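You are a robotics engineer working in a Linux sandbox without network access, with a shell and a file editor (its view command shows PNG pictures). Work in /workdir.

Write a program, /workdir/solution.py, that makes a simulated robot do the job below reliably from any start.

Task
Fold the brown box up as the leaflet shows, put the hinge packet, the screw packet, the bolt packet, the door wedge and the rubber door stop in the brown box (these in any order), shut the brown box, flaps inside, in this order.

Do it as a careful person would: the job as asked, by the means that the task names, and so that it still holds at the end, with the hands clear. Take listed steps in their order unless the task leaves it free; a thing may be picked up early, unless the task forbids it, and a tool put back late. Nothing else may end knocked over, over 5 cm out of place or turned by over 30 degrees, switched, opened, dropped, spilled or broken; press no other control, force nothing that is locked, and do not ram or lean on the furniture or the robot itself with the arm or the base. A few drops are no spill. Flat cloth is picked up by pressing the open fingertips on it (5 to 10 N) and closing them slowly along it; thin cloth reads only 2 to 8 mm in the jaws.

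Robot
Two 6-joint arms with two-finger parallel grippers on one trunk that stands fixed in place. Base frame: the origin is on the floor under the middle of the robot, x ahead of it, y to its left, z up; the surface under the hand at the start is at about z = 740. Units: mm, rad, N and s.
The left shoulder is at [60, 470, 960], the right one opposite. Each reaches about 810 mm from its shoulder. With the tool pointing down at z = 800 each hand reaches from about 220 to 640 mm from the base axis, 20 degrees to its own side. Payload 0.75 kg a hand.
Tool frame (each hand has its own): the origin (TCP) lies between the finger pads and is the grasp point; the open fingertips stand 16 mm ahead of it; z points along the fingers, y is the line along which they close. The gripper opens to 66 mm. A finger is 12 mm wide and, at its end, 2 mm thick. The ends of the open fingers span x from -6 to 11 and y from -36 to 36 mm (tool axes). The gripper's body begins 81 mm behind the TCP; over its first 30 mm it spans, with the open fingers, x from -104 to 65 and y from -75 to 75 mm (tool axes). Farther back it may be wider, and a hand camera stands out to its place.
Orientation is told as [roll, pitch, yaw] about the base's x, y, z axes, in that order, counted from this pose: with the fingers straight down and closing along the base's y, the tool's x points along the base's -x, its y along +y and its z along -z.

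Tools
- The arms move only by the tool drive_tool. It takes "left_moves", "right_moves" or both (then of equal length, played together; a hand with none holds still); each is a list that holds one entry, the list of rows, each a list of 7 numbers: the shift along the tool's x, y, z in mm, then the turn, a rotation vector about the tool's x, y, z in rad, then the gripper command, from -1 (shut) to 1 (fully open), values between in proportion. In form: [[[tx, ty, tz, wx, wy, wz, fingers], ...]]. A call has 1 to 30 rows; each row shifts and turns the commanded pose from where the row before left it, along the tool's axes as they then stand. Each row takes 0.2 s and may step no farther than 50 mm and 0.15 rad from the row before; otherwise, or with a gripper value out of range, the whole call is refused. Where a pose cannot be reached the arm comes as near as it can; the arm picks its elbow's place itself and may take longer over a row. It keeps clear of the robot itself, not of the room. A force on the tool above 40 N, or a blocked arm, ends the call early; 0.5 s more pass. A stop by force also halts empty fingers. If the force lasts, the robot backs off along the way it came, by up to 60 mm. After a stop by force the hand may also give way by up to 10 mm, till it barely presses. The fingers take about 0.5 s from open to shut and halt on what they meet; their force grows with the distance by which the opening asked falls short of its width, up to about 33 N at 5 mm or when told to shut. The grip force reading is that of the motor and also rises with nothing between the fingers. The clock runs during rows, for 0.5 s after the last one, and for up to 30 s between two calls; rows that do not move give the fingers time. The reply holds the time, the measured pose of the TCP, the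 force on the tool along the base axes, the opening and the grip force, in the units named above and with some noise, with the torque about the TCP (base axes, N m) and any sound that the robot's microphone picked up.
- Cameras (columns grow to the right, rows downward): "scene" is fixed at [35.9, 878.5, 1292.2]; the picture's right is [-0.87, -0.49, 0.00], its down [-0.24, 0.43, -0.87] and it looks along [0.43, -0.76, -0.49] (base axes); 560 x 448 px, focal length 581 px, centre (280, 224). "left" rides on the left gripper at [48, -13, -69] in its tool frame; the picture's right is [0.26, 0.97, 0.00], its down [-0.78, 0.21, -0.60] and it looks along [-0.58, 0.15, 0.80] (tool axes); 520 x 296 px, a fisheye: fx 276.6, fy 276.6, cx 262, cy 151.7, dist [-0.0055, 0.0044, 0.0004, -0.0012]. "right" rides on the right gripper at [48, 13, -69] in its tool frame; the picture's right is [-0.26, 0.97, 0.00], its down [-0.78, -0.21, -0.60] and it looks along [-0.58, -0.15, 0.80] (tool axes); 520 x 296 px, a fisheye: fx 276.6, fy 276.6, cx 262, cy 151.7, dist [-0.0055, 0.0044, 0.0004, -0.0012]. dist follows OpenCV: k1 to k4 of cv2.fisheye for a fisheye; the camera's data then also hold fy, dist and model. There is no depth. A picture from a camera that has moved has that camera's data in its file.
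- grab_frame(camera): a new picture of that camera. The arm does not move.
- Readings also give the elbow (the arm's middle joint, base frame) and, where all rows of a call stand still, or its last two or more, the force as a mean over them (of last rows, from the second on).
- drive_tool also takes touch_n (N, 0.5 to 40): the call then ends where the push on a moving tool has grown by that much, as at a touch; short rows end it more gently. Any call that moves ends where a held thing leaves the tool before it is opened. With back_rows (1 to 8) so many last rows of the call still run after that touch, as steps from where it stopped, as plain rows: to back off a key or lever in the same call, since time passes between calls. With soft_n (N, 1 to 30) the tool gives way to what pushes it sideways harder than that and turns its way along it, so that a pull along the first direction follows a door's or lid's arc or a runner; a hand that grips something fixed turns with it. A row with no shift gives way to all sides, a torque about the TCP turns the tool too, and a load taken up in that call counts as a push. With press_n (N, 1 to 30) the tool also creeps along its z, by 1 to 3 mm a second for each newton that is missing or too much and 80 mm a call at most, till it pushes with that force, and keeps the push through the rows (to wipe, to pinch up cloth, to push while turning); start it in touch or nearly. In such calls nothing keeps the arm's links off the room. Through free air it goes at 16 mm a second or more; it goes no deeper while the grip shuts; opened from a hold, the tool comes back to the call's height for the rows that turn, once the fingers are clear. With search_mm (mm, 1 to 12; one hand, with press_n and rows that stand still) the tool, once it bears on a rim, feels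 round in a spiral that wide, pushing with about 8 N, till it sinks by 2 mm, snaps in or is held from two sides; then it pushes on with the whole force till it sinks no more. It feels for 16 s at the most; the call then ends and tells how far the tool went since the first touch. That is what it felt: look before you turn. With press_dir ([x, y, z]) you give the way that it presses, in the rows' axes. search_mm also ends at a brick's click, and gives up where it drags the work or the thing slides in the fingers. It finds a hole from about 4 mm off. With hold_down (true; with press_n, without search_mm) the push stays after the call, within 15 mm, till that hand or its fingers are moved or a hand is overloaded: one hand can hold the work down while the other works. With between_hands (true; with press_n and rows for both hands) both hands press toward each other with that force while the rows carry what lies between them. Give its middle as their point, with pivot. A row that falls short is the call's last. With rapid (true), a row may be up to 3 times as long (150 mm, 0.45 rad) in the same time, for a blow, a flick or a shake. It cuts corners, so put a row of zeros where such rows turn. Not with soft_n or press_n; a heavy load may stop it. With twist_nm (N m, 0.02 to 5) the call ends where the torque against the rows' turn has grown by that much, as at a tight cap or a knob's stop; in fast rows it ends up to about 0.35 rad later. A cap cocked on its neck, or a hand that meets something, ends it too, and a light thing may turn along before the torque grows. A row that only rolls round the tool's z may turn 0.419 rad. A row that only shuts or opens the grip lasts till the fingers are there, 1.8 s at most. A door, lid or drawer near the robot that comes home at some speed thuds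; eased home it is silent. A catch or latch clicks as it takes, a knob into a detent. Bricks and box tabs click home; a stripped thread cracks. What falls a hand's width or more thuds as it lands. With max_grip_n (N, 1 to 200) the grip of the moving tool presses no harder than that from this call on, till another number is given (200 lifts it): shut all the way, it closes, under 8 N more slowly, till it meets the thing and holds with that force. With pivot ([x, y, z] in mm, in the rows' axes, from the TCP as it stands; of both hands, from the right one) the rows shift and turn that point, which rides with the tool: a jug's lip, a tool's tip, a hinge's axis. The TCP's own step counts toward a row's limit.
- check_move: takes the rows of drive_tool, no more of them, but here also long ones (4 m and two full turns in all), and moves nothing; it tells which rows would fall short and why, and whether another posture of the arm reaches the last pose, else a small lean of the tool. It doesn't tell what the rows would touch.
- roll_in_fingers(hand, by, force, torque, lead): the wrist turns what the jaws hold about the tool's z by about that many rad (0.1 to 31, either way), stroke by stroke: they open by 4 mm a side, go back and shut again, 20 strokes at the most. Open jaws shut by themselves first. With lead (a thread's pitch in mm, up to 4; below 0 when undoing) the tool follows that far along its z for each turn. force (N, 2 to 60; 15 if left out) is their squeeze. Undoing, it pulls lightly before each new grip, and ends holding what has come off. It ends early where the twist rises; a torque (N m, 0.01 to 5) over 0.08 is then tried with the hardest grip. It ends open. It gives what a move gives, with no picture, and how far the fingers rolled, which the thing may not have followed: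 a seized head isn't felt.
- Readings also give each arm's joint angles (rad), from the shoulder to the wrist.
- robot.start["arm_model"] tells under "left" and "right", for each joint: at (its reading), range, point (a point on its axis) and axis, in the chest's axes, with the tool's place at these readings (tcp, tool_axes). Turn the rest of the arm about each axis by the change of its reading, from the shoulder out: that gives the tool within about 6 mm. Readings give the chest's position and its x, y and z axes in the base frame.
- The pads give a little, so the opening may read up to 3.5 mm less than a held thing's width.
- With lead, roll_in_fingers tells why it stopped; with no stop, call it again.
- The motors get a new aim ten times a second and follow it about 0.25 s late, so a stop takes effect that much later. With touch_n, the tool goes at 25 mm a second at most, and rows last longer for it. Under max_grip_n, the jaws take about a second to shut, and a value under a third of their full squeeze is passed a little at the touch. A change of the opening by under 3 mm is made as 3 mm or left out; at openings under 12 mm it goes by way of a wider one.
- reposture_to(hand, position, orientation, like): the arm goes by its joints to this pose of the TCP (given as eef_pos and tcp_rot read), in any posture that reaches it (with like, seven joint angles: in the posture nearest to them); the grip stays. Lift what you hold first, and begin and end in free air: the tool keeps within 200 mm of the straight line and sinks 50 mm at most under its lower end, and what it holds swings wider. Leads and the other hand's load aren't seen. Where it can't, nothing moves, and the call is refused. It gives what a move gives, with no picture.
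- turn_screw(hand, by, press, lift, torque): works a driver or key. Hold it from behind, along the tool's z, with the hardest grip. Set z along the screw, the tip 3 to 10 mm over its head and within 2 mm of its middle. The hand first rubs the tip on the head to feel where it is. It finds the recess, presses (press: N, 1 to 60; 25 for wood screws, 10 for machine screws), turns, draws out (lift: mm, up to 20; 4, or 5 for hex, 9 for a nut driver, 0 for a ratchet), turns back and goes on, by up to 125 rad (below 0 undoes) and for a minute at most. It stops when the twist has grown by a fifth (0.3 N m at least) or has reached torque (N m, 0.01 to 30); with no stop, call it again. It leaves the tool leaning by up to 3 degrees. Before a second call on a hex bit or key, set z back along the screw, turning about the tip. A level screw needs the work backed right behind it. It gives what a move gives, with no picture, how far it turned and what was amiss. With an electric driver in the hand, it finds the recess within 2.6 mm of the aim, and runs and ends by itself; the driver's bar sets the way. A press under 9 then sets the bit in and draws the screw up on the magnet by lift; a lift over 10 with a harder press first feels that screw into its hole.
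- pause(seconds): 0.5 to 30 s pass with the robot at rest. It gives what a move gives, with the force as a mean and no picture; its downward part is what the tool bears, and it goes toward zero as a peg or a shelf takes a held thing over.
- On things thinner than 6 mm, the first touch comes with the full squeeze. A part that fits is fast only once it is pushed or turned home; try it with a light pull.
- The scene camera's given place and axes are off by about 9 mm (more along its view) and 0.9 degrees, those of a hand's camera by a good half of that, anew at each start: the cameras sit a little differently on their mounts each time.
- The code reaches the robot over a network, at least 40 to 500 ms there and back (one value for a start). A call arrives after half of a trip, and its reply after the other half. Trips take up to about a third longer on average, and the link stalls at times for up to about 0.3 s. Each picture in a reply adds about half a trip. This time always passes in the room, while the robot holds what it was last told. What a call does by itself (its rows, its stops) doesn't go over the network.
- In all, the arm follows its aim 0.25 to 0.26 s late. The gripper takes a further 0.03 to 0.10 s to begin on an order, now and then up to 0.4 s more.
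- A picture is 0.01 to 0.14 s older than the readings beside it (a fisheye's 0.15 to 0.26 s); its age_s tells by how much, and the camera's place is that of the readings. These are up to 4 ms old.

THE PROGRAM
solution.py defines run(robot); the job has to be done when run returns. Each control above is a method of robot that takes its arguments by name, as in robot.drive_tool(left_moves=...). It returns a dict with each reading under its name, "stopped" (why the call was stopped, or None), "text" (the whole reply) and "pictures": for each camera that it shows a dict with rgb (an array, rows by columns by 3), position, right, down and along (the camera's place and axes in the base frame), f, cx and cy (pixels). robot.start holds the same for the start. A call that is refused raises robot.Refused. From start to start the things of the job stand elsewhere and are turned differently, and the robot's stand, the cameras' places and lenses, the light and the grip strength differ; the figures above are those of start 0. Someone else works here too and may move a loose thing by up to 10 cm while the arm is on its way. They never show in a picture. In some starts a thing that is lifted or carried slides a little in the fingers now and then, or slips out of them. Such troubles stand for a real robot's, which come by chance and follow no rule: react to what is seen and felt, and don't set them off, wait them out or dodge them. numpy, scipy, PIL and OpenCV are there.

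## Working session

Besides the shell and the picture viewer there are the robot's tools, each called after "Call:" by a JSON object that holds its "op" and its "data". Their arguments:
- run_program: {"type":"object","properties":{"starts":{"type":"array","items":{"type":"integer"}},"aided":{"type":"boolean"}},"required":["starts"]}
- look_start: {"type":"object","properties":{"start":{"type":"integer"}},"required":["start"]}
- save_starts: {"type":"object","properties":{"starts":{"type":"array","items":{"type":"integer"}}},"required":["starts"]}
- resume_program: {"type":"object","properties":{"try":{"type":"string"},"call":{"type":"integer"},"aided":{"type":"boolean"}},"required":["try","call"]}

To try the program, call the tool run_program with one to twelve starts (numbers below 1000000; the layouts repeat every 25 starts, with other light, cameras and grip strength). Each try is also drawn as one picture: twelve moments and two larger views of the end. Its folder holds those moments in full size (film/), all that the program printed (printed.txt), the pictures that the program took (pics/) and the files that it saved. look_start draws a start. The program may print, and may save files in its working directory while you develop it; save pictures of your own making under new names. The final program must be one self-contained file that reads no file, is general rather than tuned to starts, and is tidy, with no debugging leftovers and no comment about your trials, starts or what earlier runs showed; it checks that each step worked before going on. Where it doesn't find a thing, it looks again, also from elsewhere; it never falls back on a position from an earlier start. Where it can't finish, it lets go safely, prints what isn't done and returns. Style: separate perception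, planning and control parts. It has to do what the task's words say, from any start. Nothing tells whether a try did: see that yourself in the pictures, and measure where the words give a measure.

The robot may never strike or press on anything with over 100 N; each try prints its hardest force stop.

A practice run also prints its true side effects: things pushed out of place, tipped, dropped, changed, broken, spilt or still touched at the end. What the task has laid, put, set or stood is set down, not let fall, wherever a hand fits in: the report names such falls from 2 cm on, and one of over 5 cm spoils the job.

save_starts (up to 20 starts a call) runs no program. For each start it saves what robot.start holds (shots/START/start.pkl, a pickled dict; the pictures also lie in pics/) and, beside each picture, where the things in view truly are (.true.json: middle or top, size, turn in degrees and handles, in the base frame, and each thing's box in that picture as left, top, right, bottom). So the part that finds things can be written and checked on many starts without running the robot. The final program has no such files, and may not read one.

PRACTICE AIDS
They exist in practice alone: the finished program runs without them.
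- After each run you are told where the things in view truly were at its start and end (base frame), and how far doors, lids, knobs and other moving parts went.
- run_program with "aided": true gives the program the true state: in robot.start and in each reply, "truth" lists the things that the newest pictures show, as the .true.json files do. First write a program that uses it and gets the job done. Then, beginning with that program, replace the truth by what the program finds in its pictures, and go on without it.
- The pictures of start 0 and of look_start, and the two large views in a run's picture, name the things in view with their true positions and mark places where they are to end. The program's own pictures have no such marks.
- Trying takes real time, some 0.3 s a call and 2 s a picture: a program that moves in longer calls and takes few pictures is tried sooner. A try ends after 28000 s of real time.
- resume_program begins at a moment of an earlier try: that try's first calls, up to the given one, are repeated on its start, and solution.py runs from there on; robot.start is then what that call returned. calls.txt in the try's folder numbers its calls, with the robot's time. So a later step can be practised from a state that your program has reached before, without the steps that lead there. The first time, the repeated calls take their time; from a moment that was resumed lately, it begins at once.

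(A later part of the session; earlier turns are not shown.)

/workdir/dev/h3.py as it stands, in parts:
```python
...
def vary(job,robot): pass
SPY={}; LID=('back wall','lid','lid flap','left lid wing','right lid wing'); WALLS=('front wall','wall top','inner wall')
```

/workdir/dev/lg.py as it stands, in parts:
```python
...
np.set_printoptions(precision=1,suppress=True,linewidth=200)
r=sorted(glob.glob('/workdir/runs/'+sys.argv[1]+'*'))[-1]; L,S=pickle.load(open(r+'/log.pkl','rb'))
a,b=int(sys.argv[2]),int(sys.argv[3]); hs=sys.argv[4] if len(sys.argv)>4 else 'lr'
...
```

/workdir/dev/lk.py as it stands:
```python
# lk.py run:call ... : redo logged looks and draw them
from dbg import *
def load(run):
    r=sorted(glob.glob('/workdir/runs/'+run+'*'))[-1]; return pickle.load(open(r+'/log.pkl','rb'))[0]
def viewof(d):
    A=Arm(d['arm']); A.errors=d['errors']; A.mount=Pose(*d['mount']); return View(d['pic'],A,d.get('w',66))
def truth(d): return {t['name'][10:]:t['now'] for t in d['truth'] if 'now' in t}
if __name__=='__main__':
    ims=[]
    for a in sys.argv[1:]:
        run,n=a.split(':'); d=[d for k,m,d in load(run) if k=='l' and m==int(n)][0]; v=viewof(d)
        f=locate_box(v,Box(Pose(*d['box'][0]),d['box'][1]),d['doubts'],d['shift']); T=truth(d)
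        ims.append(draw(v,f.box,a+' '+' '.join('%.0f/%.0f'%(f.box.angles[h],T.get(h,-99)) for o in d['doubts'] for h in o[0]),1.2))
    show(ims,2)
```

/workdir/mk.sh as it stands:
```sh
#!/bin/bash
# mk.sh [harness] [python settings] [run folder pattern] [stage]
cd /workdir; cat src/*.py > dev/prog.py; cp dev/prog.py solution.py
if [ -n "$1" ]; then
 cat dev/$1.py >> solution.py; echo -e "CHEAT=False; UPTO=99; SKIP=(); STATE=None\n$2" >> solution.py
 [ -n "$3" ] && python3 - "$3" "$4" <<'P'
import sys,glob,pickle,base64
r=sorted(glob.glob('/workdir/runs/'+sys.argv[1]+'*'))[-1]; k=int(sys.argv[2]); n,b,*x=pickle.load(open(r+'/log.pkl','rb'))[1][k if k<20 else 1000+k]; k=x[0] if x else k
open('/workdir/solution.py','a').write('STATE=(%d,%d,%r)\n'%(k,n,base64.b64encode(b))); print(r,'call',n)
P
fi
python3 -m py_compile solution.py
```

```bash
cd /workdir; tail -12 runs/063_start0/out.txt | cut -c1-160; for s in 16 2 18; do echo "## $s"; sed -n '/== 5/,$p' runs/063_start$s/out.txt | cut -c1-110 | head -24; done; for s in 0 13 17 21 4 5 7; do echo "## $s";  sed -n '/== 5/,/== 6/p' runs/063_start$s/out.txt | cut -c1-110 | grep -v "^==" | tail -n +3; done
```

```text
504 l 397,1,-178 d[2. 2.] -0 s0.71/52 *lid 56/66 *fl 70/57 rlw 104/98
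FAILED 504 UFuncTypeError(<ufunc 'multiply'>, (dtype('<U14'), dtype('float64'), None))
  File "solution.py", line 1308, in write
    point, _ = on_flap(box, lid, rest, 25)
               ~~~~~~~^^^^^^^^^^^^^^^^^^^^
  File "solution.py", line 1300, in on_flap
    return on_lid(wall, lid, LID) + radius * back_ray(wall + lid + flap) - CARD * normal, normal
           ~~~~~~^^^^^^^^^^^^^^^^
  File "solution.py", line 1223, in on_lid
    return vec(0, END_Y, CARD) + WALL * back_ray(wall) + along * back_ray(wall + lid) + above * back_ray(wall + lid + 90)
                                                         ~~~~~~^~~~~~~~~~~~~~~~~~~~~~

## 16
== 5 roll the front wall call 210 t 506.6 real 909 cpu 79
221 l 391,69,-180 d[-6. -2.] -0 s1.00/83 *fw -1/-0 *wt 8/10 *iw 2/-1
230 l 401,66,179 d[-14.  -1.] 0 s0.57/55 *fw 1/-0 *wt 14/14 *iw 2/-1
236 l 394,67,180 d[-6. -0.] -1 s0.85/169 
   ! 238 stopped in row 9 (left hand): the force on the tool passed its limit at 40 N (the readings are from a
rolling the front wall till its tabs click home: stopped in row 9 (left hand): the force on the tool passed it
244 l 394,45,179 d[-6. -1.] -0 s0.99/178 *fw 0/-0 *wt 12/16 *iw 0/1
251 l 396,48,179 d[-7.  0.] -0 s0.82/150 
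272 l 400,26,-180 d[-6.  0.] -0 s1.00/186 *fw 50/50 *wt 39/35 *iw 36/37
278 l 392,58,180 d[-5.  1.] -1 s0.98/141 wt 39/35
284 l 394,61,180 d[-6. -1.] -1 s0.85/143 
   ! 295 stopped in row 6 (left hand): the held thing left the tool; the commanded pose is now the measured on
304 l 397,40,180 d[-6. -0.] -1 s0.99/187 *fw 51/50 *wt 43/30 *iw 29/41
311 l 398,44,180 d[-5. -1.] -1 s0.87/144 
331 l 397,28,180 d[-6.  1.] -1 s1.00/185 *fw 50/50 *wt 42/31 *iw 31/41
336 l 394,59,180 d[-6.  0.] -1 s0.99/156 
341 l 394,61,180 d[-6. -1.] -1 s0.83/137 
361 l 396,37,-180 d[-5.  1.] -0 s0.98/177 *fw 51/50 *wt 57/32 *iw 71/46
367 l 395,59,180 d[-6.  0.] 0 s0.99/164 
373 l 396,63,180 d[-6. -1.] 0 s0.83/136 
392 l 398,54,180 d[-6.  0.] 0 s0.99/184 *fw 51/51 *wt 39/30 *iw 61/68
397 l 399,56,180 d[-6. -0.] 0 s0.82/134 iw 61/68
   ! 401 stopped in row 9 (left hand): the held thing left the tool; the commanded pose is now the measured on
417 l 400,49,179 d[-5.  1.] -0 s0.99/184 *fw 52/52 *wt 40/33 *iw 63/72
## 2
== 5 roll the front wall call 246 t 600.8 real 1033 cpu 81
256 r 396,-58,-0 d[4. 1.] 0 s1.00/96 *fw -1/-0 *wt 9/9 *iw 2/0
265 r 398,-55,0 d[3. 1.] -0 s1.00/95 *fw 0/-0 *wt 11/15 *iw 2/2
270 r 400,-57,0 d[2. 1.] -0 s0.68/113 
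287 r 406,-27,0 d[3. 1.] -0 s0.88/143 *fw 51/51 *wt 32/17 *iw 13/27
293 r 398,-55,-1 d[ 3. -1.] -0 s0.99/87 
299 r 400,-56,-1 d[ 2. -1.] -0 s0.49/47 
314 r 401,-47,-1 d[ 3. -1.] -0 s0.96/156 *fw 51/52 *wt 36/24 *iw 59/67
319 r 403,-50,-1 d[ 2. -0.] -0 s0.65/84 
   ! 325 stopped in row 2 (right hand): the held thing left the tool; the commanded pose is now the measured o
339 r 367,6,6 d[ -83. -170.] 82 s0.01/2 *fw -0/90 *wt 14/34 *iw 1/125 fle 85/90
343 r 292,-176,84 d[ 17. 135.] -87 s0.02/1 *fw 20/90 *wt 50/35 *iw 50/124 fle 85/90
347 r 263,-76,-4 d[-45. -42.] 87 s0.28/43 *fw 0/52 *wt 14/34 *iw 1/76
352 r 371,-36,-7 d[ 63. -88.] 82 s0.00/0 iw 76/70 rs 86/72 rfe 86/81
359 r 400,-53,0 d[3. 1.] -0 s0.96/143 rfe 86/81
366 r 401,-55,0 d[3. 1.] -0 s0.62/87 rfe 86/81
384 r 403,-33,-1 d[ 6. -2.] 0 s0.88/140 *fw 48/48 *wt 47/26 *iw 60/67 rs 78/85
391 r 400,-59,-1 d[3. 1.] -0 s0.81/123 
396 r 402,-61,-1 d[ 3. -0.] -0 s0.63/86 iw 64/67
   ! 400 stopped in row 9 (right hand): the held thing left the tool; the commanded pose is now the measured o
415 r 408,-83,3 d[-127.  -95.] 85 s0.00/0 *fw 0/90 *wt 14/33 *iw 1/127 fle 85/90
   ! 416 stopped in row 7 (right hand): the held thing left the tool; the commanded pose is now the measured o
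   ! 417 stopped in row 1 (right hand): the held thing left the tool; the commanded pose is now the measured o
   ! 418 stopped in row 1 (right hand): the held thing left the tool; the commanded pose is now the measured o
## 18
== 5 roll the front wall call 251 t 714.5 real 1159 cpu 92
261 l 398,59,-180 d[-6. -3.] -0 s0.79/72 *fw -1/0 *wt 14/10 *iw 2/1
266 l 399,61,-180 d[-6. -3.] -0 s0.74/147 
   ! 275 stopped in row 6 (left hand): the held thing left the tool; the commanded pose is now the measured on
283 l 402,60,179 d[-6. -0.] -1 s0.98/171 *fw 52/52 *wt 45/46 *iw 65/64
290 l 404,64,179 d[-7. -2.] -1 s0.82/138 
310 l 408,42,179 d[-7. -1.] -0 s0.98/184 *fw 50/50 *wt 39/28 *iw 50/59
315 l 408,45,179 d[-6. -3.] -0 s0.82/138 
333 l 413,21,179 d[-6. -2.] -0 s0.98/180 *fw 52/51 *wt 46/26 *iw 71/56
338 l 397,59,180 d[-7. -2.] -1 s0.98/160 
343 l 398,62,180 d[-7. -3.] -1 s0.76/130 
362 l 394,54,178 d[-7. -1.] -0 s0.91/165 *fw 51/52 *wt 39/22 *iw 62/79
369 l 397,58,178 d[-7. -2.] 0 s0.78/132 
   ! 374 stopped in row 8 (left hand): the held thing left the tool; the commanded pose is now the measured on
389 l 393,41,175 d[-7. -1.] -0 s0.98/170 *fw 48/48 *wt 48/23 *iw 39/68
395 l 394,45,176 d[-7. -3.] -1 s0.82/138 
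   ! 400 stopped in row 12 (left hand): the held thing left the tool; the commanded pose is now the measured o
414 l 389,41,172 d[-7. -1.] -0 s0.96/149 *fw 52/52 *wt 49/23 *iw 62/81
419 l 395,57,179 d[-7. -1.] -0 s0.98/157 
425 l 396,60,179 d[-7. -2.] -0 s0.81/136 
   ! 432 stopped in row 6 (left hand): the held thing left the tool; the commanded pose is now the measured on
444 l 398,51,179 d[-6. -2.] -0 s0.98/183 *fw 51/51 *wt 41/19 *iw 61/81
451 l 400,52,179 d[-7. -2.] -0 s0.80/136 
   ! 454 stopped in row 5 (left hand): the held thing left the tool; the commanded pose is now the measured on
## 0
250 l 398,53,179 d[ 2. -0.] -0 s1.00/98 *fw -0/-0 *wt 11/20 *iw 2/3
256 l 398,52,179 d[2. 2.] -0 s0.81/163 
271 l 398,50,179 d[2. 2.] 0 s0.98/200 *fw 90/90 *wt 89/77 *iw 93/102 fle 85/90
   ! 273 None click, click
275 l 396,51,179 d[3. 2.] -0 s0.99/200 *fw 89/89 *wt 92/90 *iw 94/89 fle 86/90
## 13
274 l 393,70,180 d[-2. -8.] -1 s1.00/95 *fw -1/-0 *wt 10/15 *iw 3/4
283 l 394,67,180 d[-2. -8.] -1 s1.00/95 *fw -0/-0 *wt 10/18 *iw 3/5
288 l 397,69,-180 d[-3. -6.] -1 s0.85/166 
305 l 399,71,-180 d[-2. -6.] -1 s0.97/177 *fw 90/90 *wt 87/76 *iw 93/103
   ! 309 None click, click
311 l 398,71,-180 d[-2. -6.] -1 s0.96/181 *fw 90/89 *wt 89/84 *iw 93/95
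## 17
250 l 394,67,-180 d[ 6. -2.] -0 s1.00/104 *fw -0/-0 *wt 12/10 *iw 4/17
257 l 396,68,-180 d[ 6. -1.] -0 s0.80/158 
273 l 397,67,180 d[ 6. -0.] 0 s0.97/196 *fw 90/90 *wt 88/76 *iw 93/103 fle 85/90
   ! 276 None click, click
278 l 396,68,180 d[ 7. -0.] 0 s0.97/196 *fw 90/89 *wt 90/87 *iw 94/92 fle 85/90
## 21
267 l 398,58,-180 d[-5. -4.] -0 s1.00/98 *fw 1/-0 *wt 11/20 *iw 3/6
273 l 399,59,-180 d[-6. -3.] -1 s0.81/162 
289 l 399,55,-180 d[-5. -2.] -0 s0.97/189 *fw 90/90 *wt 88/77 *iw 93/102 rfe 85/90 fle 85/90
   ! 292 None click, click
294 l 399,56,-180 d[-5. -3.] -0 s0.97/193 *fw 90/89 *wt 90/89 *iw 94/90 rfe 85/90 fle 85/90
## 4
260 l 399,53,-180 d[-2.  5.] 1 s0.83/77 *fw 0/-0 *wt 11/21 *iw 3/7
265 l 399,56,-180 d[-0.  5.] 1 s0.74/144 
   ! 273 stopped in row 5 (left hand): the held thing left the tool; the commanded pose is now the measured on
   ! 274 stopped in row 1 (left hand): the held thing left the tool; the commanded pose is now the measured on
282 l 404,52,-180 d[1. 4.] 1 s0.98/199 *fw 90/90 *wt 87/70 *iw 93/108 rfe 85/90
287 l 404,52,-180 d[1. 5.] 1 s0.98/197 *fw 90/90 *wt 88/70 *iw 93/108 rfe 85/90
291 l 403,53,-180 d[1. 4.] 1 s0.98/196 *fw 90/90 *wt 88/70 *iw 93/108 rfe 85/90
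301 l 404,48,-180 d[0. 4.] 1 s0.98/196 *fw 90/90 *wt 88/76 *iw 93/103 rfe 85/90
   ! 303 None click, click
305 l 403,48,-180 d[1. 4.] 1 s0.98/198 *fw 90/89 *wt 90/86 *iw 94/93 rfe 85/90
## 5
237 r 398,-58,1 d[ 2. -6.] -0 s0.77/154 
252 r 398,-59,1 d[ 3. -7.] -0 s0.80/160 *fw 90/90 *wt 86/74 *iw 93/105
   ! 254 None click, click
256 r 398,-59,1 d[ 3. -7.] -1 s0.80/159 *fw 90/89 *wt 89/85 *iw 93/94
## 7
   ! 269 stopped in row 5 (left hand): the held thing left the tool; the commanded pose is now the measured on
   ! 270 stopped in row 1 (left hand): the held thing left the tool; the commanded pose is now the measured on
278 l 407,57,-179 d[5. 2.] 0 s1.00/198 *fw 90/90 *wt 88/76 *iw 93/103
   ! 281 None click, click
283 l 406,57,-179 d[6. 2.] 0 s1.00/196 *fw 90/89 *wt 89/86 *iw 93/93
```

```bash
cd /workdir/dev; python3 lg.py 063_start18 251 310 lm | grep -v "^[0-9]* $" | cut -c1-130; echo; python3 lg.py 063_start0 256 272 lm | grep -v "^[0-9]* $" | cut -c1-130
```

```text
253 l [2 -185 7] [2 -120 10] z[-0 3] F[-1 0 2] w65.9 g0 
254 l [3 -186 -1] [3 -121 2] z[0 3] F[2 0 25] w65.5 g0 
255 l [3 -183 -1] [3 -122 2] z[0 3] F[7 -10 27] w61.0 g9 
256 l [2 -180 15] [2 -121 2] z[0 -12] F[8 -12 26] w59.9 g10 
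257 l [1 -172 28] [0 -119 3] z[0 -25] F[9 -14 26] w58.5 g5 
258 l [1 -166 36] [1 -119 3] z[-0 -35] F[9 -14 27] w57.4 g6 
259 l [-1 -185 70] [-1 -120 69] z[-0 -1] F[0 1 -3] w64.8 g0 
260 l [7 -137 179] [-58 -137 179] z[-0 17] F[-1 0 -4] w64.8 g0 
261 look [398.   58.8 739.4] -180 {'front wall': -1, 'wall top': 14, 'inner wall': 2}
262 l [57 -373 230] [57 -308 229] z[0 -0] F[-4 2 1] w64.8 g0 
265 l [-6 -184 173] [59 -184 173] z[-0 -0] F[5 -4 -0] w64.8 g0 
266 look [398.7  60.8 739.5] -180 {}
267 l [2 -197 18] [2 -197 18] z[0 38] F[4 -1 3] w0.0 g26 
268 l [-4 -132 67] [-5 -117 70] z[-0 8] F[5 -8 0] w15.2 g0 
269 l [-4 -128 80] [-4 -63 80] z[-0 0] F[5 -8 2] w65.1 g0 
270 l [-3 -112 42] [-4 -47 42] z[-1 0] F[-1 5 13] w65.9 g1 
271 l [-1 -87 12] [-1 -55 12] z[-0 -0] F[-1 0 5] w31.8 g1 
275 l [-2 -89 8] [-2 -59 3] z[-0 -9] F[1 -1 4] w30.7 g0 stopped in row 6 (left hand): the held thing left the tool; 
276 l [-2 -88 8] [-2 -58 3] z[-0 -9] F[5 -3 6] w30.7 g0 
277 l [-2 -78 4] [-2 -70 4] z[-0 1] F[-6 6 -3] w8.1 g32 
278 l [-4 -82 5] [-4 -74 5] z[-0 -3] F[5 -7 3] w8.1 g32 
279 l [-3 -83 5] [-3 -74 4] z[-0 -3] F[5 -6 3] w8.9 g15 
280 l [-7 -91 18] [-7 -56 16] z[-1 -3] F[-1 2 -2] w35.9 g0 
281 l [-5 -94 85] [-5 -58 83] z[-1 -3] F[1 0 -4] w36.3 g1 
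282 l [-10 -124 199] [56 -124 198] z[-1 1] F[-6 6 -0] w65.9 g0 
283 look [402.3  60.1 738.3] 179 {'front wall': 52, 'wall top': 45, 'inner wall': 65}
284 l [68 -373 232] [66 -307 232] z[-1 1] F[-6 2 1] w65.9 g0 
289 l [-11 -185 177] [55 -185 175] z[-1 1] F[6 -4 -2] w65.9 g0 
290 look [403.7  64.3 739.4] 179 {}
291 l [-6 -123 70] [-6 -59 85] z[-1 13] F[-2 0 2] w65.9 g0 
292 l [-1 -123 65] [-1 -59 79] z[-1 13] F[-0 0 2] w65.9 g0 
293 l [1 -83 36] [1 -19 50] z[-0 12] F[-0 -4 -6] w65.9 g0 
294 l [2 -90 32] [2 -48 32] z[0 -1] F[3 -3 3] w41.8 g1 
295 l [2 -86 10] [2 -54 10] z[0 -1] F[-2 3 3] w31.8 g0 
299 l [1 -91 9] [1 -53 3] z[0 -9] F[8 -8 15] w39.2 g10 
300 l [0 -89 5] [1 -55 5] z[-0 1] F[-6 7 3] w33.7 g30 
301 l [-3 -92 9] [-3 -52 3] z[-0 -9] F[7 -11 15] w40.3 g3 
302 l [-3 -93 3] [-3 -56 3] z[-0 0] F[-5 2 2] w37.0 g32 
303 l [-4 -92 9] [-4 -50 3] z[-0 -9] F[8 -9 15] w41.8 g0 
304 l [-3 -90 3] [-4 -56 3] z[-0 1] F[-8 4 2] w33.7 g32 
305 l [-3 -90 5] [-3 -56 3] z[-0 -4] F[4 -5 10] w33.3 g32 
306 l [-3 -90 5] [-3 -56 3] z[-0 -4] F[1 -3 10] w33.7 g14 
307 l [-1 -90 8] [-2 -55 6] z[-0 -4] F[2 -2 -4] w35.5 g0 
308 l [-1 -90 77] [-2 -55 74] z[-0 -4] F[1 -0 -4] w35.5 g0 
309 l [-6 -124 192] [60 -124 192] z[-0 -0] F[-5 6 -0] w65.9 g0 
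310 look [407.8  42.4 739.5] 179 {'front wall': 50, 'wall top': 39, 'inner wall': 50}

256 look [398.   52.4 738.8] 179 {}
257 l [1 -196 17] [1 -196 17] z[0 38] F[4 -1 4] w0.0 g25 
258 l [-2 -126 67] [-2 -110 69] z[-0 7] F[7 -9 2] w16.8 g0 
259 l [-2 -125 74] [-3 -60 74] z[-0 -0] F[6 -9 3] w65.2 g0 
260 l [-2 -118 37] [-3 -52 36] z[0 -1] F[-2 3 9] w65.9 g1 
261 l [0 -85 13] [0 -52 13] z[-0 0] F[-2 3 6] w32.8 g1 
264 l [1 -88 8] [1 -57 3] z[0 -8] F[7 -8 14] w32.2 g5 
265 l [-1 -79 3] [-1 -71 3] z[-0 1] F[-6 5 3] w8.2 g33 
266 l [0 -81 3] [0 -72 3] z[-0 -3] F[3 -3 7] w8.3 g33 
267 l [-0 -81 4] [0 -72 3] z[-0 -4] F[4 -5 8] w8.6 g14 
268 l [-0 -94 8] [-0 -58 6] z[-0 -4] F[-2 1 -3] w36.0 g0 
269 l [2 -96 77] [2 -60 74] z[-0 -4] F[0 -0 -4] w36.0 g0 
270 l [-5 -123 189] [61 -123 189] z[0 -0] F[-5 5 -1] w65.5 g0 
271 look [397.5  50.4 738. ] 179 {'front wall': 90, 'wall top': 89, 'inner wall': 93}
272 l [-32 -79 64] [34 -78 64] z[0 0] F[-0 -0 1] w65.5 g0 
```

```bash
cd /workdir/dev; python3 lg.py 063_start16 210 272 lm | grep -v "^[0-9]* $" | cut -c1-130; echo; python3 lg.py 063_start2 270 315 rm | grep -v "^[0-9]* $" | cut -c1-130
```

```text
212 l [2 -185 11] [2 -120 14] z[-1 2] F[0 1 2] w65.6 g0 
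213 l [1 -185 8] [1 -119 11] z[-0 3] F[4 -4 2] w65.6 g0 
214 l [-0 -185 2] [-0 -120 5] z[-0 2] F[2 -0 26] w65.6 g1 
215 l [-0 -180 2] [-1 -120 5] z[-1 3] F[4 -9 27] w59.8 g10 
216 l [-0 -177 16] [-1 -119 5] z[-1 -11] F[8 -11 26] w58.8 g12 
217 l [-0 -170 29] [-1 -118 5] z[-0 -25] F[10 -13 27] w57.5 g6 
218 l [-1 -164 37] [-1 -118 5] z[-0 -35] F[8 -14 26] w56.4 g7 
219 l [-2 -184 72] [-2 -118 70] z[-0 -2] F[0 -0 -4] w66.0 g0 
220 l [5 -138 182] [-61 -138 182] z[-1 17] F[-1 0 -3] w66.0 g0 
221 look [391.   68.8 739.2] -180 {'front wall': -1, 'wall top': 8, 'inner wall': 2}
222 l [-2 -187 17] [-2 -121 20] z[-0 3] F[-1 0 2] w66.0 g0 
223 l [1 -185 2] [1 -120 5] z[0 2] F[1 1 29] w65.6 g0 
224 l [1 -182 2] [1 -121 4] z[0 2] F[7 -9 30] w60.5 g8 
225 l [0 -174 16] [0 -119 5] z[0 -11] F[9 -11 24] w56.4 g12 
226 l [0 -168 28] [0 -118 5] z[-0 -25] F[10 -12 26] w55.1 g7 
227 l [0 -161 36] [-0 -117 5] z[-0 -35] F[9 -14 25] w54.1 g6 
228 l [-2 -185 74] [-1 -119 72] z[-0 -1] F[0 0 -2] w66.0 g0 
229 l [5 -137 179] [-61 -137 179] z[0 17] F[-0 1 -3] w66.0 g0 
230 look [401.3  65.6 740.8] 179 {'front wall': 1, 'wall top': 14, 'inner wall': 2}
231 l [65 -365 228] [64 -299 229] z[0 0] F[-5 2 0] w66.0 g0 
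235 l [5 -182 172] [71 -182 172] z[-0 -0] F[4 -3 0] w66.0 g0 
236 look [394.2  67.2 739.6] 180 {}
237 l [-0 -198 21] [-0 -198 21] z[0 38] F[4 -1 3] w0.0 g20 
238 l [-7 -189 5] [-7 -189 5] z[-2 38] F[-2 -0 0] w0.0 g0 stopped in row 9 (left hand): the force on the tool passed i
239 l [-4 -226 55] [-5 -197 77] z[-2 38] F[-4 1 -4] w36.0 g0 
241 l [57 -365 223] [57 -299 224] z[-0 1] F[0 -0 -2] w66.0 g0 
243 l [-3 -123 186] [63 -123 185] z[-1 -0] F[4 -5 -1] w66.0 g0 
244 look [394.   44.5 739.3] 179 {'front wall': 0, 'wall top': 12, 'inner wall': 0}
245 l [56 -385 225] [56 -319 225] z[0 0] F[-6 1 1] w66.0 g0 
250 l [-6 -184 167] [60 -184 166] z[-0 -0] F[5 -3 -0] w66.0 g0 
251 look [395.7  47.9 739. ] 179 {}
252 l [3 -202 14] [3 -202 14] z[-0 37] F[5 -1 4] w0.0 g19 
253 l [-1 -200 16] [-1 -200 16] z[-1 38] F[1 0 -1] w0.0 g19 
254 l [-1 -133 67] [-1 -115 69] z[-0 6] F[5 -7 2] w18.4 g0 
255 l [-1 -130 79] [-1 -65 78] z[-0 -0] F[4 -5 2] w65.3 g0 
256 l [-1 -116 35] [-1 -50 34] z[-0 -1] F[-4 7 7] w66.0 g0 
257 l [2 -89 10] [2 -56 10] z[-0 -0] F[-1 2 5] w32.6 g1 
261 l [1 -92 10] [1 -52 5] z[-0 -8] F[8 -9 20] w40.6 g13 
262 l [1 -91 6] [1 -54 6] z[-1 1] F[-4 4 8] w37.2 g22 
263 l [-2 -90 11] [-2 -49 5] z[-0 -9] F[8 -10 22] w42.3 g0 
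264 l [-3 -94 4] [-3 -57 5] z[-1 0] F[-3 1 8] w37.9 g23 
265 l [-5 -93 11] [-6 -51 5] z[-1 -9] F[7 -11 21] w42.7 g0 
266 l [-3 -80 6] [-4 -65 6] z[-1 1] F[-7 4 7] w15.5 g24 
267 l [-3 -81 7] [-3 -65 6] z[-0 -3] F[2 -4 14] w15.3 g24 
268 l [-3 -81 7] [-4 -65 6] z[-1 -4] F[-1 -2 15] w15.5 g14 
269 l [-1 -89 9] [-1 -53 6] z[-1 -4] F[-3 3 -2] w36.4 g0 
270 l [3 -92 73] [4 -56 71] z[-0 -4] F[1 0 -4] w36.4 g0 
271 l [-3 -123 190] [63 -124 190] z[-0 -0] F[-6 6 0] w66.0 g0 
272 look [399.7  25.9 738.7] -180 {'front wall': 50, 'wall top': 39, 'inner wall': 36}

270 r [-18 38 18] [17 38 18] z[-0 -31] F[-0 -0 -3] w35.5 g0 
271 r [-19 36 5] [16 36 5] z[-0 -31] F[3 4 19] w35.6 g1 
273 look [398.8  58.8 737.7] -180 {}
280 r [-27 52 69] [21 52 69] z[-0 -31] F[-7 -6 -3] w47.5 g0 
281 r [59 422 230] [59 488 228] z[-0 -1] F[-5 -2 1] w66.1 g0 
289 look [399.2  55.5 738.1] -180 {'front wall': 90, 'wall top': 88, 'inner wall': 93}
292 click, click 
294 look [398.9  56.  738.4] -180 {'front wall': 90, 'wall top': 90, 'inner wall': 94}
296 r [135 -4 62] [91 -6 62] z[1 -0] F[1 -0 2] w43.9 g0 
297 r [128 2 60] [84 2 60] z[1 1] F[-2 -3 -2] w43.9 g0 
298 r [127 0 63] [83 -0 63] z[0 0] F[-5 -12 -2] w43.9 g0 
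299 r [105 -1 26] [103 -1 26] z[-0 0] F[2 5 1] w1.8 g33 
300 r [131 81 91] [88 81 92] z[-0 -0] F[1 1 -4] w43.7 g0 
301 r [67 242 179] [1 243 180] z[-1 -0] F[-6 -5 -0] w65.5 g0 
302 look [395.5 -25.5 739.9] -180 {}
303 r [147 229 11] [82 230 15] z[-3 -0] F[-1 -0 3] w65.5 g0 
304 r [148 230 9] [83 231 12] z[-3 -0] F[3 3 2] w65.5 g0 
305 r [148 230 0] [82 230 3] z[-3 0] F[5 5 28] w65.5 g0 
306 r [140 230 0] [82 230 3] z[-3 -0] F[8 3 24] w57.8 g9 
307 r [137 230 14] [82 230 3] z[11 -0] F[10 6 28] w56.3 g10 
308 r [130 230 26] [82 230 3] z[25 -0] F[12 7 29] w53.6 g7 
309 r [123 231 33] [81 230 3] z[35 -0] F[11 8 26] w50.8 g10 
310 r [145 229 71] [79 229 69] z[1 -0] F[1 1 -4] w66.1 g0 
311 r [96 177 180] [159 177 161] z[-17 -0] F[-1 1 -3] w66.1 g0 
312 look [396.9 -25.4 740.9] 180 {'right lid wing': 29}
313 r [143 231 40] [77 231 40] z[0 0] F[-2 -1 2] w66.1 g0 
314 r [143 231 31] [77 231 31] z[0 0] F[-1 -2 2] w66.1 g0 
315 r [143 233 3] [77 233 3] z[0 0] F[-2 -0 20] w66.1 g0 
```

```bash
cd /workdir; sed -i "s/^SPY={}; LID=/SPY={}; LIDS=/" dev/h3.py; sed -i "s#^r=sorted(glob.glob('/workdir/runs/'+sys.argv\[1\]+'\*'))\[-1\]#r=sorted(glob.glob('/workdir/runs/'+sys.argv[1]+'*'))[0]#" dev/lg.py; sed -i "s#+sys.argv\[1\]+'\*'))\[-1\]#+sys.argv[1]+'*'))[0]#" mk.sh; grep -n "glob" dev/lk.py; for s in 5 17 4 21 7; do echo "## $s"; sed -n '/== 8/,/== 9/p' runs/063_start$s/out.txt | cut -c1-120 | head -42; done
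```

```text
4:    r=sorted(glob.glob('/workdir/runs/'+run+'*'))[-1]; return pickle.load(open(r+'/log.pkl','rb'))[0]
## 5
== 8 put the fittings in the box call 400 t 965.0 real 1675 cpu 118
405 hinge  337,441,92 [ 7.7 -5.7] 0  0.36
417 r 404,-9,-1 d[ 4. -6.] 0 s0.88/74 iw 91/95
417 hinge  345,-26,90 [ 3.8 -7.1] -1  0.52
422 bolt p 700,266,-15 [ 6.4 -9.3] 1  0.5
431 bolt p 602,318,165 [ 7.6 -9.6] 0  0.46
436 bolt p 497,297,-15 [ 6.8 -6.8] 0  0.37
449 r 389,-10,-5 d[  2. -37.] -0 s0.67/59 iw 91/95 bw 36/25
449 bolt p 401,-22,89 [ 3.3 -6.8] 0  0.52
454 r 387,-27,-1 d[ 5. -6.] -1 s0.77/102 iw 91/96
457 screw  455,408,89 [ 7.2 -6.8] 0  0.62
463 screw  350,448,89 [ 6.7 -6. ] 0  0.66
468 screw  455,410,88 [ 6.8 -7.1] 0  0.58
473 screw  351,447,88 [ 6.6 -5.7] 0  0.58
478 screw  458,412,88 [ 7.4 -7.4] 0  0.58
483 screw  350,444,88 [ 7.5 -6. ] 0  0.58
FAILED 486 Trouble('packing the screw packet did not succeed')

## 17
== 8 put the fittings in the box call 440 t 1036.4 real 1761 cpu 122
447 l 385,23,180 d[ 6. -0.] 0 s0.92/96 
449 hinge  222,349,-155 [4.2 3. ] 0  0.39
456 hinge  322,392,-156 [ 7.1 -0.8] 0  0.39
468 l 385,24,180 d[ 5. -1.] 0 s0.89/79 
470 bolt p 460,358,-53 [ 7.  -0.7] 0  0.44
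481 l 384,24,-180 d[ 6. -1.] -0 s0.92/78 
481 bolt p 383,45,90 [ 6.  -0.6] 0  0.48
483 screw  560,427,42 [ 7.2 -1.2] 0  0.51
496 l 384,24,-180 d[ 6. -1.] -0 s0.91/79 
496 screw  436,45,91 [ 5.5 -0.1] -1  0.7
499 door w 279,-410,168 [ 2.6 -2.2] 0  0.76
   ! 502 stopped in row 1 (right hand): the force on the tool passed its limit at 42 N (the readings are from after the 
packing the door wedge: stopped in row 1 (right hand): the force on the tool passed its limit at 42 N (the readings are 
507 l 386,22,-180 d[4. 1.] -0 s0.94/126 *bw 37/35 *lid 3/4
510 door w 329,-419,162 [ 1.5 -2.3] 0  0.33
512 door w 329,-419,162 [ 0.9 -1.6] 0  0.29
524 l 385,19,179 d[6. 0.] -0 s0.91/79 
524 door w 414,-28,179 [ 5.3 -0.8] 0  0.29
527 rubber 635,-147,-56 [ 7.3 -3.1] 0  0.48
555 rubber 635,-149,123 [ 6.9 -1.2] 1  0.3
557 rubber 635,-153,82 [6.7 3.5] 42  0.45
565 rubber 632,-153,0 [7.  1.3] -53  0.34
567 rubber 631,-149,132 [ 8.3 -2.8] -6  0.54
594 rubber 630,-152,18 [ 7.  -1.9] -72  0.23
596 rubber 626,-153,104 [10.9 -0.8] 22  0.62
605 rubber 627,-158,146 [6.7 2.3] -20  0.4
607 rubber 629,-158,42 [4.8 2.2] 84  0.5
615 rubber 624,-159,-23 [7.9 1.2] -32  0.37
617 rubber 624,-155,93 [ 7.9 -2.7] 33  0.52
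FAILED 621 Trouble('packing the rubber door stop did not succeed')

## 4
== 8 put the fittings in the box call 466 t 1239.4 real 1974 cpu 123
470 hinge  358,402,90 [-4.4  3.8] 1  0.43
483 l 399,9,-179 d[2. 2.] 0 s0.75/66 iw 89/93
487 bolt p 459,421,90 [-5.2  4.8] 1  0.4
499 l 399,9,-179 d[2. 2.] 0 s0.75/64 iw 89/93
499 bolt p 396,29,90 [1.6 4.4] 1  0.53
501 screw  564,417,-135 [-6.   5.6] 1  0.49
packing the screw packet: a finger has landed on something
508 l 397,8,-179 d[4. 3.] 0 s0.85/113 iw 89/93 *bw 36/38 *lid 7/5
512 screw  557,470,-144 [-6.2  4.7] 2  0.59
514 screw  557,470,-142 [-6.5  5.2] 0  0.48
   ! 519 stopped in row 7 (left hand): the held thing left the tool; the commanded pose is now the measured one None
packing the screw packet: stopped in row 7 (left hand): the held thing left the tool; the commanded pose is now the meas
524 l 397,8,-179 d[4. 3.] 0 s0.85/119 iw 89/93 *bw 36/38 *lid 7/5
526 screw  569,429,62 [-5.3  6.3] 0  0.47
538 l 397,10,-179 d[4. 1.] 0 s0.76/65 iw 89/93
538 screw  448,25,89 [0.5 5.4] 2  0.7
543 door w 475,-422,-180 [3.  5.8] 0  0.5
557 l 398,9,-179 d[4. 1.] 0 s0.77/66 iw 89/93
562 rubber 337,-421,160 [7.2 6.3] 38  0.75
576 l 398,3,-178 d[1. 2.] -0 s0.61/52 iw 89/93 bw 34/28
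576 rubber 343,-39,-83 [2.7 0.6] 14  0.5
== 9 shut the box call 576 t 1497.4 real 2323 cpu 137
## 21
== 8 put the fittings in the box call 445 t 1042.8 real 1785 cpu 119
453 l 387,21,-180 d[-6. -3.] -1 s0.92/119 
455 hinge  233,411,-153 [-0.3 -1. ] -1  0.31
   ! 457 stopped in row 4 (left hand): the force on the tool passed its limit at 49 N (the readings are from after the  
packing the hinge packet: stopped in row 4 (left hand): the force on the tool passed its limit at 49 N (the readings are
462 l 387,21,-180 d[-6. -3.] -1 s0.79/94 *bw 38/35 *lid 1/4
470 hinge  244,478,-154 [ 0.7 -1.7] 0  0.27
472 hinge  244,477,-152 [ 1. -1.] 0  0.34
483 l 386,21,-180 d[-5. -3.] -1 s0.87/74 
487 bolt p 490,399,21 [-0.5 -5.5] -1  0.36
497 l 386,22,-180 d[-5. -4.] -1 s0.87/74 
497 bolt p 381,39,90 [-5. -3.] -1  0.45
499 screw  353,496,-13 [ 0.4 -3. ] 0  0.63
508 l 386,21,-180 d[-5. -3.] -1 s0.87/70 
513 door w 383,-423,-0 [-12.7  -2.6] -2  0.33
524 l 386,21,-180 d[-5. -3.] -1 s0.87/71 fle 86/90
524 door w 416,-29,-1 [-7.5 -2.8] 0  0.64
527 rubber 541,-401,-110 [-12.1  -5.4] -66  0.41
537 l 383,13,-178 d[-6. -3.] -1 s0.70/58 bw 36/26 rbe 86/82
537 rubber 334,-29,158 [-6.5 -3.7] -63  0.45
== 9 shut the box call 537 t 1228.3 real 2048 cpu 130
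## 7
== 8 put the fittings in the box call 431 t 1088.5 real 1808 cpu 117
437 l 385,21,180 d[5. 3.] 0 s0.96/120 
441 hinge  297,361,89 [5.4 0.8] 1  0.39
452 l 385,21,180 d[5. 2.] 0 s0.89/83 
454 bolt p 553,369,-156 [4.5 1.6] 0  0.31
465 l 385,21,180 d[5. 2.] 0 s0.92/79 
465 bolt p 384,39,90 [4.4 2.5] 1  0.44
467 screw  463,424,110 [4.1 2.4] 0  0.5
   ! 472 stopped in row 3 (left hand): the held thing left the tool; the commanded pose is now the measured one None
packing the screw packet: stopped in row 3 (left hand): the held thing left the tool; the commanded pose is now the meas
477 l 385,22,180 d[5. 1.] 0 s0.97/119 *bw 36/37 *lid 7/5
479 screw  466,424,109 [2.9 2.3] 1  0.53
489 l 385,22,180 d[5. 1.] 0 s0.93/79 
489 screw  442,41,90 [4.3 3.8] 0  0.57
492 door w 422,-419,1 [4.5 1.2] 0  0.26
504 l 385,21,180 d[5. 2.] 0 s0.92/78 
535 rubber 298,-420,172 [7.3 0.1] -85  0.45
565 rubber 298,-420,-54 [ 6.6 -0.1] -40  0.4
567 rubber 299,-420,-107 [6.3 0. ] 14  0.48
579 l 383,15,-179 d[5. 2.] -0 s0.70/57 bw 36/32
579 rubber 333,-26,171 [ 5.8 -0.1] 6  0.4
== 9 shut the box call 579 t 1398.0 real 2233 cpu 130
```

```bash
cd /workdir/dev; sed -i "s#+run+'\*'))\[-1\]#+run+'*'))[0]#" lk.py; python3 lg.py 063_start5 437 449 lm | grep -v "^[0-9]* $" | cut -c1-130; echo; python3 lg.py 063_start21 514 537 rm | grep -v "^[0-9]* $" | cut -c1-130; echo; for s in 17 21 4 7; do n=$(grep -B1 "folding the right lid" ../runs/063_start$s/out.txt | head -1 | awk '{print $2}'); python3 lg.py 063_start$s $((n-3)) $n rm | cut -c1-100; echo; done; cat lk.py
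```

```text
437 l [98 342 38] [82 278 38] z[-5 1] F[1 0 4] w66.1 g0 
438 l [96 342 35] [80 277 35] z[-5 1] F[2 1 2] w66.1 g0 
439 l [93 339 5] [78 274 5] z[-5 1] F[1 1 3] w66.1 g0 
440 l [87 321 1] [79 290 1] z[-5 1] F[3 1 4] w31.4 g26 
441 l [88 320 40] [80 290 40] z[-5 1] F[1 0 -5] w31.4 g25 
442 l [-27 -21 65] [4 -21 65] z[-0 -5] F[-7 10 0] w31.4 g26 
443 l [-23 -22 65] [9 -22 65] z[0 -5] F[-9 12 1] w31.4 g26 
444 l [-18 -19 66] [13 -19 66] z[0 -5] F[-9 11 -1] w31.4 g26 
445 l [-19 -19 6] [13 -19 6] z[-0 -5] F[1 -1 1] w31.4 g26 
446 l [-22 -19 80] [19 -19 81] z[0 -5] F[0 0 -3] w41.2 g0 
447 l [-65 441 236] [-63 375 236] z[-0 0] F[5 -2 1] w66.1 g0 
449 look [389.3 -10.3 738.2] -5 {}

514 r [11 414 35] [12 480 36] z[-0 1] F[-1 -1 2] w65.7 g0 
515 r [18 412 34] [18 478 34] z[0 0] F[-4 -1 -3] w65.7 g0 
516 r [18 413 6] [19 478 6] z[0 -0] F[-1 1 3] w65.7 g0 
517 r [20 431 5] [20 460 5] z[0 0] F[-1 1 3] w29.0 g32 
518 r [18 431 42] [19 460 42] z[0 -0] F[1 0 -4] w29.0 g33 
519 r [-14 35 63] [-14 64 64] z[-0 1] F[8 9 0] w29.0 g33 
520 r [-14 35 7] [-14 64 7] z[-0 0] F[3 5 6] w29.0 g33 
521 r [-13 29 77] [-13 68 77] z[-0 0] F[-0 1 -3] w39.1 g0 
522 r [45 388 227] [46 454 227] z[-0 -0] F[-5 -1 1] w65.9 g0 
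524 look [386.4  20.9 739.1] -180 {}
526 r [-168 377 83] [-124 426 83] z[0 -0] F[9 1 1] w65.9 g0 
528 r [-120 421 35] [-186 422 35] z[-0 -0] F[-0 -1 2] w65.9 g0 
529 r [-119 422 4] [-185 422 4] z[-0 -0] F[-2 -0 3] w65.9 g0 
530 r [-136 422 2] [-168 422 2] z[0 -0] F[-3 -2 4] w32.6 g33 
531 r [-135 422 39] [-167 422 39] z[0 -0] F[-0 0 -3] w32.6 g32 
532 r [53 65 65] [53 33 65] z[0 0] F[5 8 -0] w32.6 g33 
533 r [50 62 11] [50 29 12] z[-1 -1] F[0 -1 8] w32.6 g32 
534 r [53 73 78] [54 26 78] z[-0 0] F[1 0 -3] w47.0 g0 
535 r [49 389 228] [49 455 228] z[-0 -0] F[-5 -1 1] w65.9 g0 
537 look [383.2  12.6 739.1] -178 {}

307 r [132 231 4] [66 230 4] z[0 -0] F[-1 -1 27] w65.9 g0 
308 r [121 231 4] [66 231 4] z[-0 0] F[3 1 22] w54.8 g0 
309 r [117 231 8] [66 231 4] z[4 0] F[4 3 22] w50.5 g0 
310 r [85 232 19] [66 232 4] z[38 0] F[0 1 8] w23.8 g0 stopped in row 22 (right hand): the force on 

325 r [133 231 3] [67 231 3] z[0 0] F[1 1 22] w65.9 g0 
326 r [120 231 3] [67 231 3] z[0 0] F[5 4 20] w52.7 g1 
327 r [116 231 7] [67 231 3] z[5 0] F[3 4 20] w48.4 g4 
328 r [101 231 28] [66 231 3] z[36 0] F[-3 -2 2] w42.8 g0 stopped in row 14 (right hand): the force 

335 r [122 229 35] [56 229 35] z[-0 0] F[-0 -2 3] w65.6 g0 
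336 r [121 232 -0] [56 232 -0] z[-0 1] F[-1 -1 23] w65.6 g1 
337 r [104 232 -0] [56 232 -0] z[-1 1] F[2 2 20] w48.1 g4 
338 r [85 232 25] [55 232 2] z[37 1] F[-6 -2 2] w37.8 g1 stopped in row 19 (right hand): the force o

315 r [133 231 3] [67 231 3] z[-0 0] F[-2 -2 16] w66.0 g0 
316 r [122 232 3] [67 232 3] z[-0 0] F[2 1 17] w55.0 g1 
317 r [115 232 7] [67 232 3] z[4 0] F[2 2 23] w48.2 g1 
318 r [105 231 27] [67 231 4] z[31 -0] F[-4 -3 2] w44.4 g0 stopped in row 12 (right hand): the force

# lk.py run:call ... : redo logged looks and draw them
from dbg import *
def load(run):
    r=sorted(glob.glob('/workdir/runs/'+run+'*'))[0]; return pickle.load(open(r+'/log.pkl','rb'))[0]
def viewof(d):
    A=Arm(d['arm']); A.errors=d['errors']; A.mount=Pose(*d['mount']); return View(d['pic'],A,d.get('w',66))
def truth(d): return {t['name'][10:]:t['now'] for t in d['truth'] if 'now' in t}
if __name__=='__main__':
    ims=[]
    for a in sys.argv[1:]:
        run,n=a.split(':'); d=[d for k,m,d in load(run) if k=='l' and m==int(n)][0]; v=viewof(d)
        f=locate_box(v,Box(Pose(*d['box'][0]),d['box'][1]),d['doubts'],d['shift']); T=truth(d)
        ims.append(draw(v,f.box,a+' '+' '.join('%.0f/%.0f'%(f.box.angles[h],T.get(h,-99)) for o in d['doubts'] for h in o[0]),1.2))
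    show(ims,2)
```

```bash
cd /workdir; sed -n '/== 7/,/== 8/p' runs/063_start5/out.txt | cut -c1-120; ls runs/063_start5/film runs/063_start21/film | head -40; cd dev; python3 lg.py 063_start5 417 437 lm | grep -v "^[0-9]* $" | cut -c1-130; cat dbg.py
```

```text
== 7 raise the back wall and the lid call 352 t 882.0 real 1519 cpu 109
367 r 401,-7,-0 d[ 3. -8.] -1 s0.85/186 iw 90/95
376 l 403,-8,-1 d[ 4. -7.] -0 s0.88/141 iw 90/95
387 l 405,-7,-1 d[ 3. -8.] -0 s0.88/137 iw 91/95 *bw 20/20
400 r 405,-9,-1 d[ 3. -6.] 0 s0.90/113 iw 91/95 *bw 37/37 *lid 4/5
== 8 put the fittings in the box call 400 t 965.0 real 1675 cpu 118
runs/063_start21/film:
00_0s.png
01_100s.png
02_280s.png
03_548s.png
04_985s.png
05_1000s.png
06_1030s.png
07_1219s.png
08_1239s.png
09_1248s.png
10_1259s.png
11_1263s.png

runs/063_start5/film:
00_0s.png
01_93s.png
02_164s.png
03_333s.png
04_530s.png
05_886s.png
06_895s.png
07_918s.png
08_934s.png
09_959s.png
10_1076s.png
11_1172s.png
417 look [404.2  -8.7 740.1] -1 {}
419 l [262 315 81] [247 252 82] z[16 -5] F[-12 4 -0] w65.5 g0 
421 l [206 308 198] [191 244 198] z[8 -2] F[5 -2 -3] w65.5 g0 
423 l [290 283 38] [290 283 38] z[23 -7] F[-2 0 3] w0.0 g21 
424 l [289 285 31] [289 285 31] z[23 -7] F[-12 5 2] w0.0 g20 
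425 l [290 281 33] [290 281 33] z[23 -6] F[-12 4 1] w0.0 g20 
426 l [194 328 19] [194 328 19] z[23 -7] F[7 -3 4] w0.0 g21 
427 l [197 330 81] [197 330 81] z[23 -7] F[1 1 -3] w0.0 g21 
428 l [176 359 81] [160 295 81] z[8 -2] F[-7 2 -0] w65.8 g0 
430 l [136 349 203] [121 286 203] z[0 0] F[1 1 -4] w65.8 g0 
432 l [193 329 35] [193 329 35] z[8 -2] F[1 -1 3] w0.0 g21 
433 l [84 308 18] [84 308 18] z[7 -2] F[7 -1 2] w0.0 g20 
434 l [88 305 79] [88 305 79] z[7 -2] F[-1 -0 -4] w0.0 g20 
435 l [76 331 83] [60 267 83] z[-0 0] F[1 0 2] w66.1 g0 
437 l [98 342 38] [82 278 38] z[-5 1] F[1 0 4] w66.1 g0 
from prog import *
import prog,pickle,glob,sys,time
sys.path.insert(0,'/workdir'); from mont import mont
np.set_printoptions(precision=2,suppress=True,linewidth=200)
def draw(view,box,txt='',sc=1.):
    im=view.lens['rgb'][:,:,::-1].copy(); im=cv2.resize(im,None,fx=sc,fy=sc,interpolation=cv2.INTER_CUBIC)
    if box is not None:
        e=Edges(view,box)
        if len(e.chosen):
            at,n=e.in_picture(box); s=e.support(box)
            for p,k,v in zip(at,e.kind,s): cv2.circle(im,tuple(np.round(((p+.5)*sc-.5)*16).astype(int)),16,[(0,255,0),(255,255,0),(255,0,0)][k] if v>.5 else (0,0,255),-1,cv2.LINE_AA,4)
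    cv2.putText(im,txt,(5,int(285*sc)),0,.5,(0,255,255),1,cv2.LINE_AA); return im
def show(ims,cols=3): cv2.imwrite('/workdir/v/a.png',mont(ims,cols))
def truebox(things):
    A=[];B=[];ang={}
    for t in things:
        n=t['name'].replace('brown box ','')
        if t['name']=='brown box': A.append((0,0));B.append(t['centre'][:2]); yaw=t['yaw']
        if n in PANELS and 'now' in t: ang[n]=t['now']
    for t in things:
        n=t['name'].replace('brown box ','')
        if n in ang and 'ear' not in n:
            p=PANELS[n]; ch=[];k=p.parent
            while k!='base': ch.append(k); k=PANELS[k].parent
            if all(k in ang for k in ch): A.append(Shape(ang).places[p.parent].outward(p.hinge)[:2]); B.append(t['pivot'][:2])
    if not A: return None,ang
    A=np.array(A,float);B=np.array(B,float);a=A-A.mean(0);b=B-B.mean(0)
    th=np.degrees(np.arctan2(np.sum(a[:,0]*b[:,1]-a[:,1]*b[:,0]),np.sum(a*b))) if len(A)>2 else (yaw if 'yaw' in dir() else None)
    if th is None: return None,ang
    return Pose.on_table(*(B.mean(0)-turn(UP,th)[:2,:2]@A.mean(0)),th),ang
```

View /workdir/runs/063_start21/film.png

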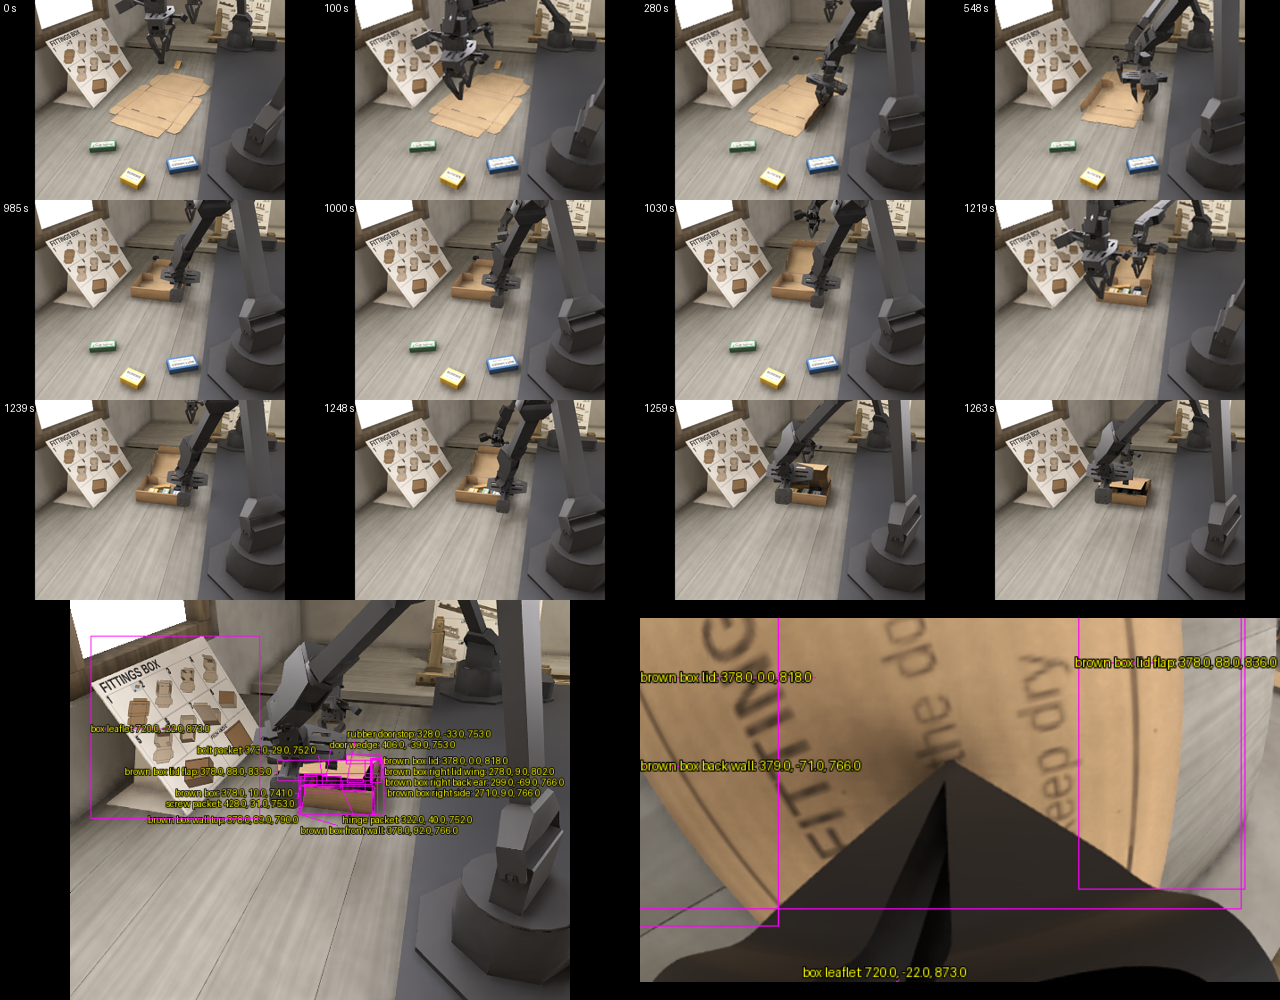

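```bash
cd /workdir; python3 - <<'P'
import cv2,numpy as np
a=[cv2.imread(p)[30:330,130:480] for p in ('runs/063_start21/film/07_1219s.png','runs/063_start21/film/04_985s.png','runs/063_start5/film/10_1076s.png','runs/063_start21/film/10_1259s.png')]
a=[cv2.resize(x,None,fx=1.6,fy=1.6,interpolation=cv2.INTER_CUBIC) for x in a]
cv2.imwrite('v/a.png',np.vstack([np.hstack(a[:2]),np.hstack(a[2:])]))
P
```

```text
(no output)
```

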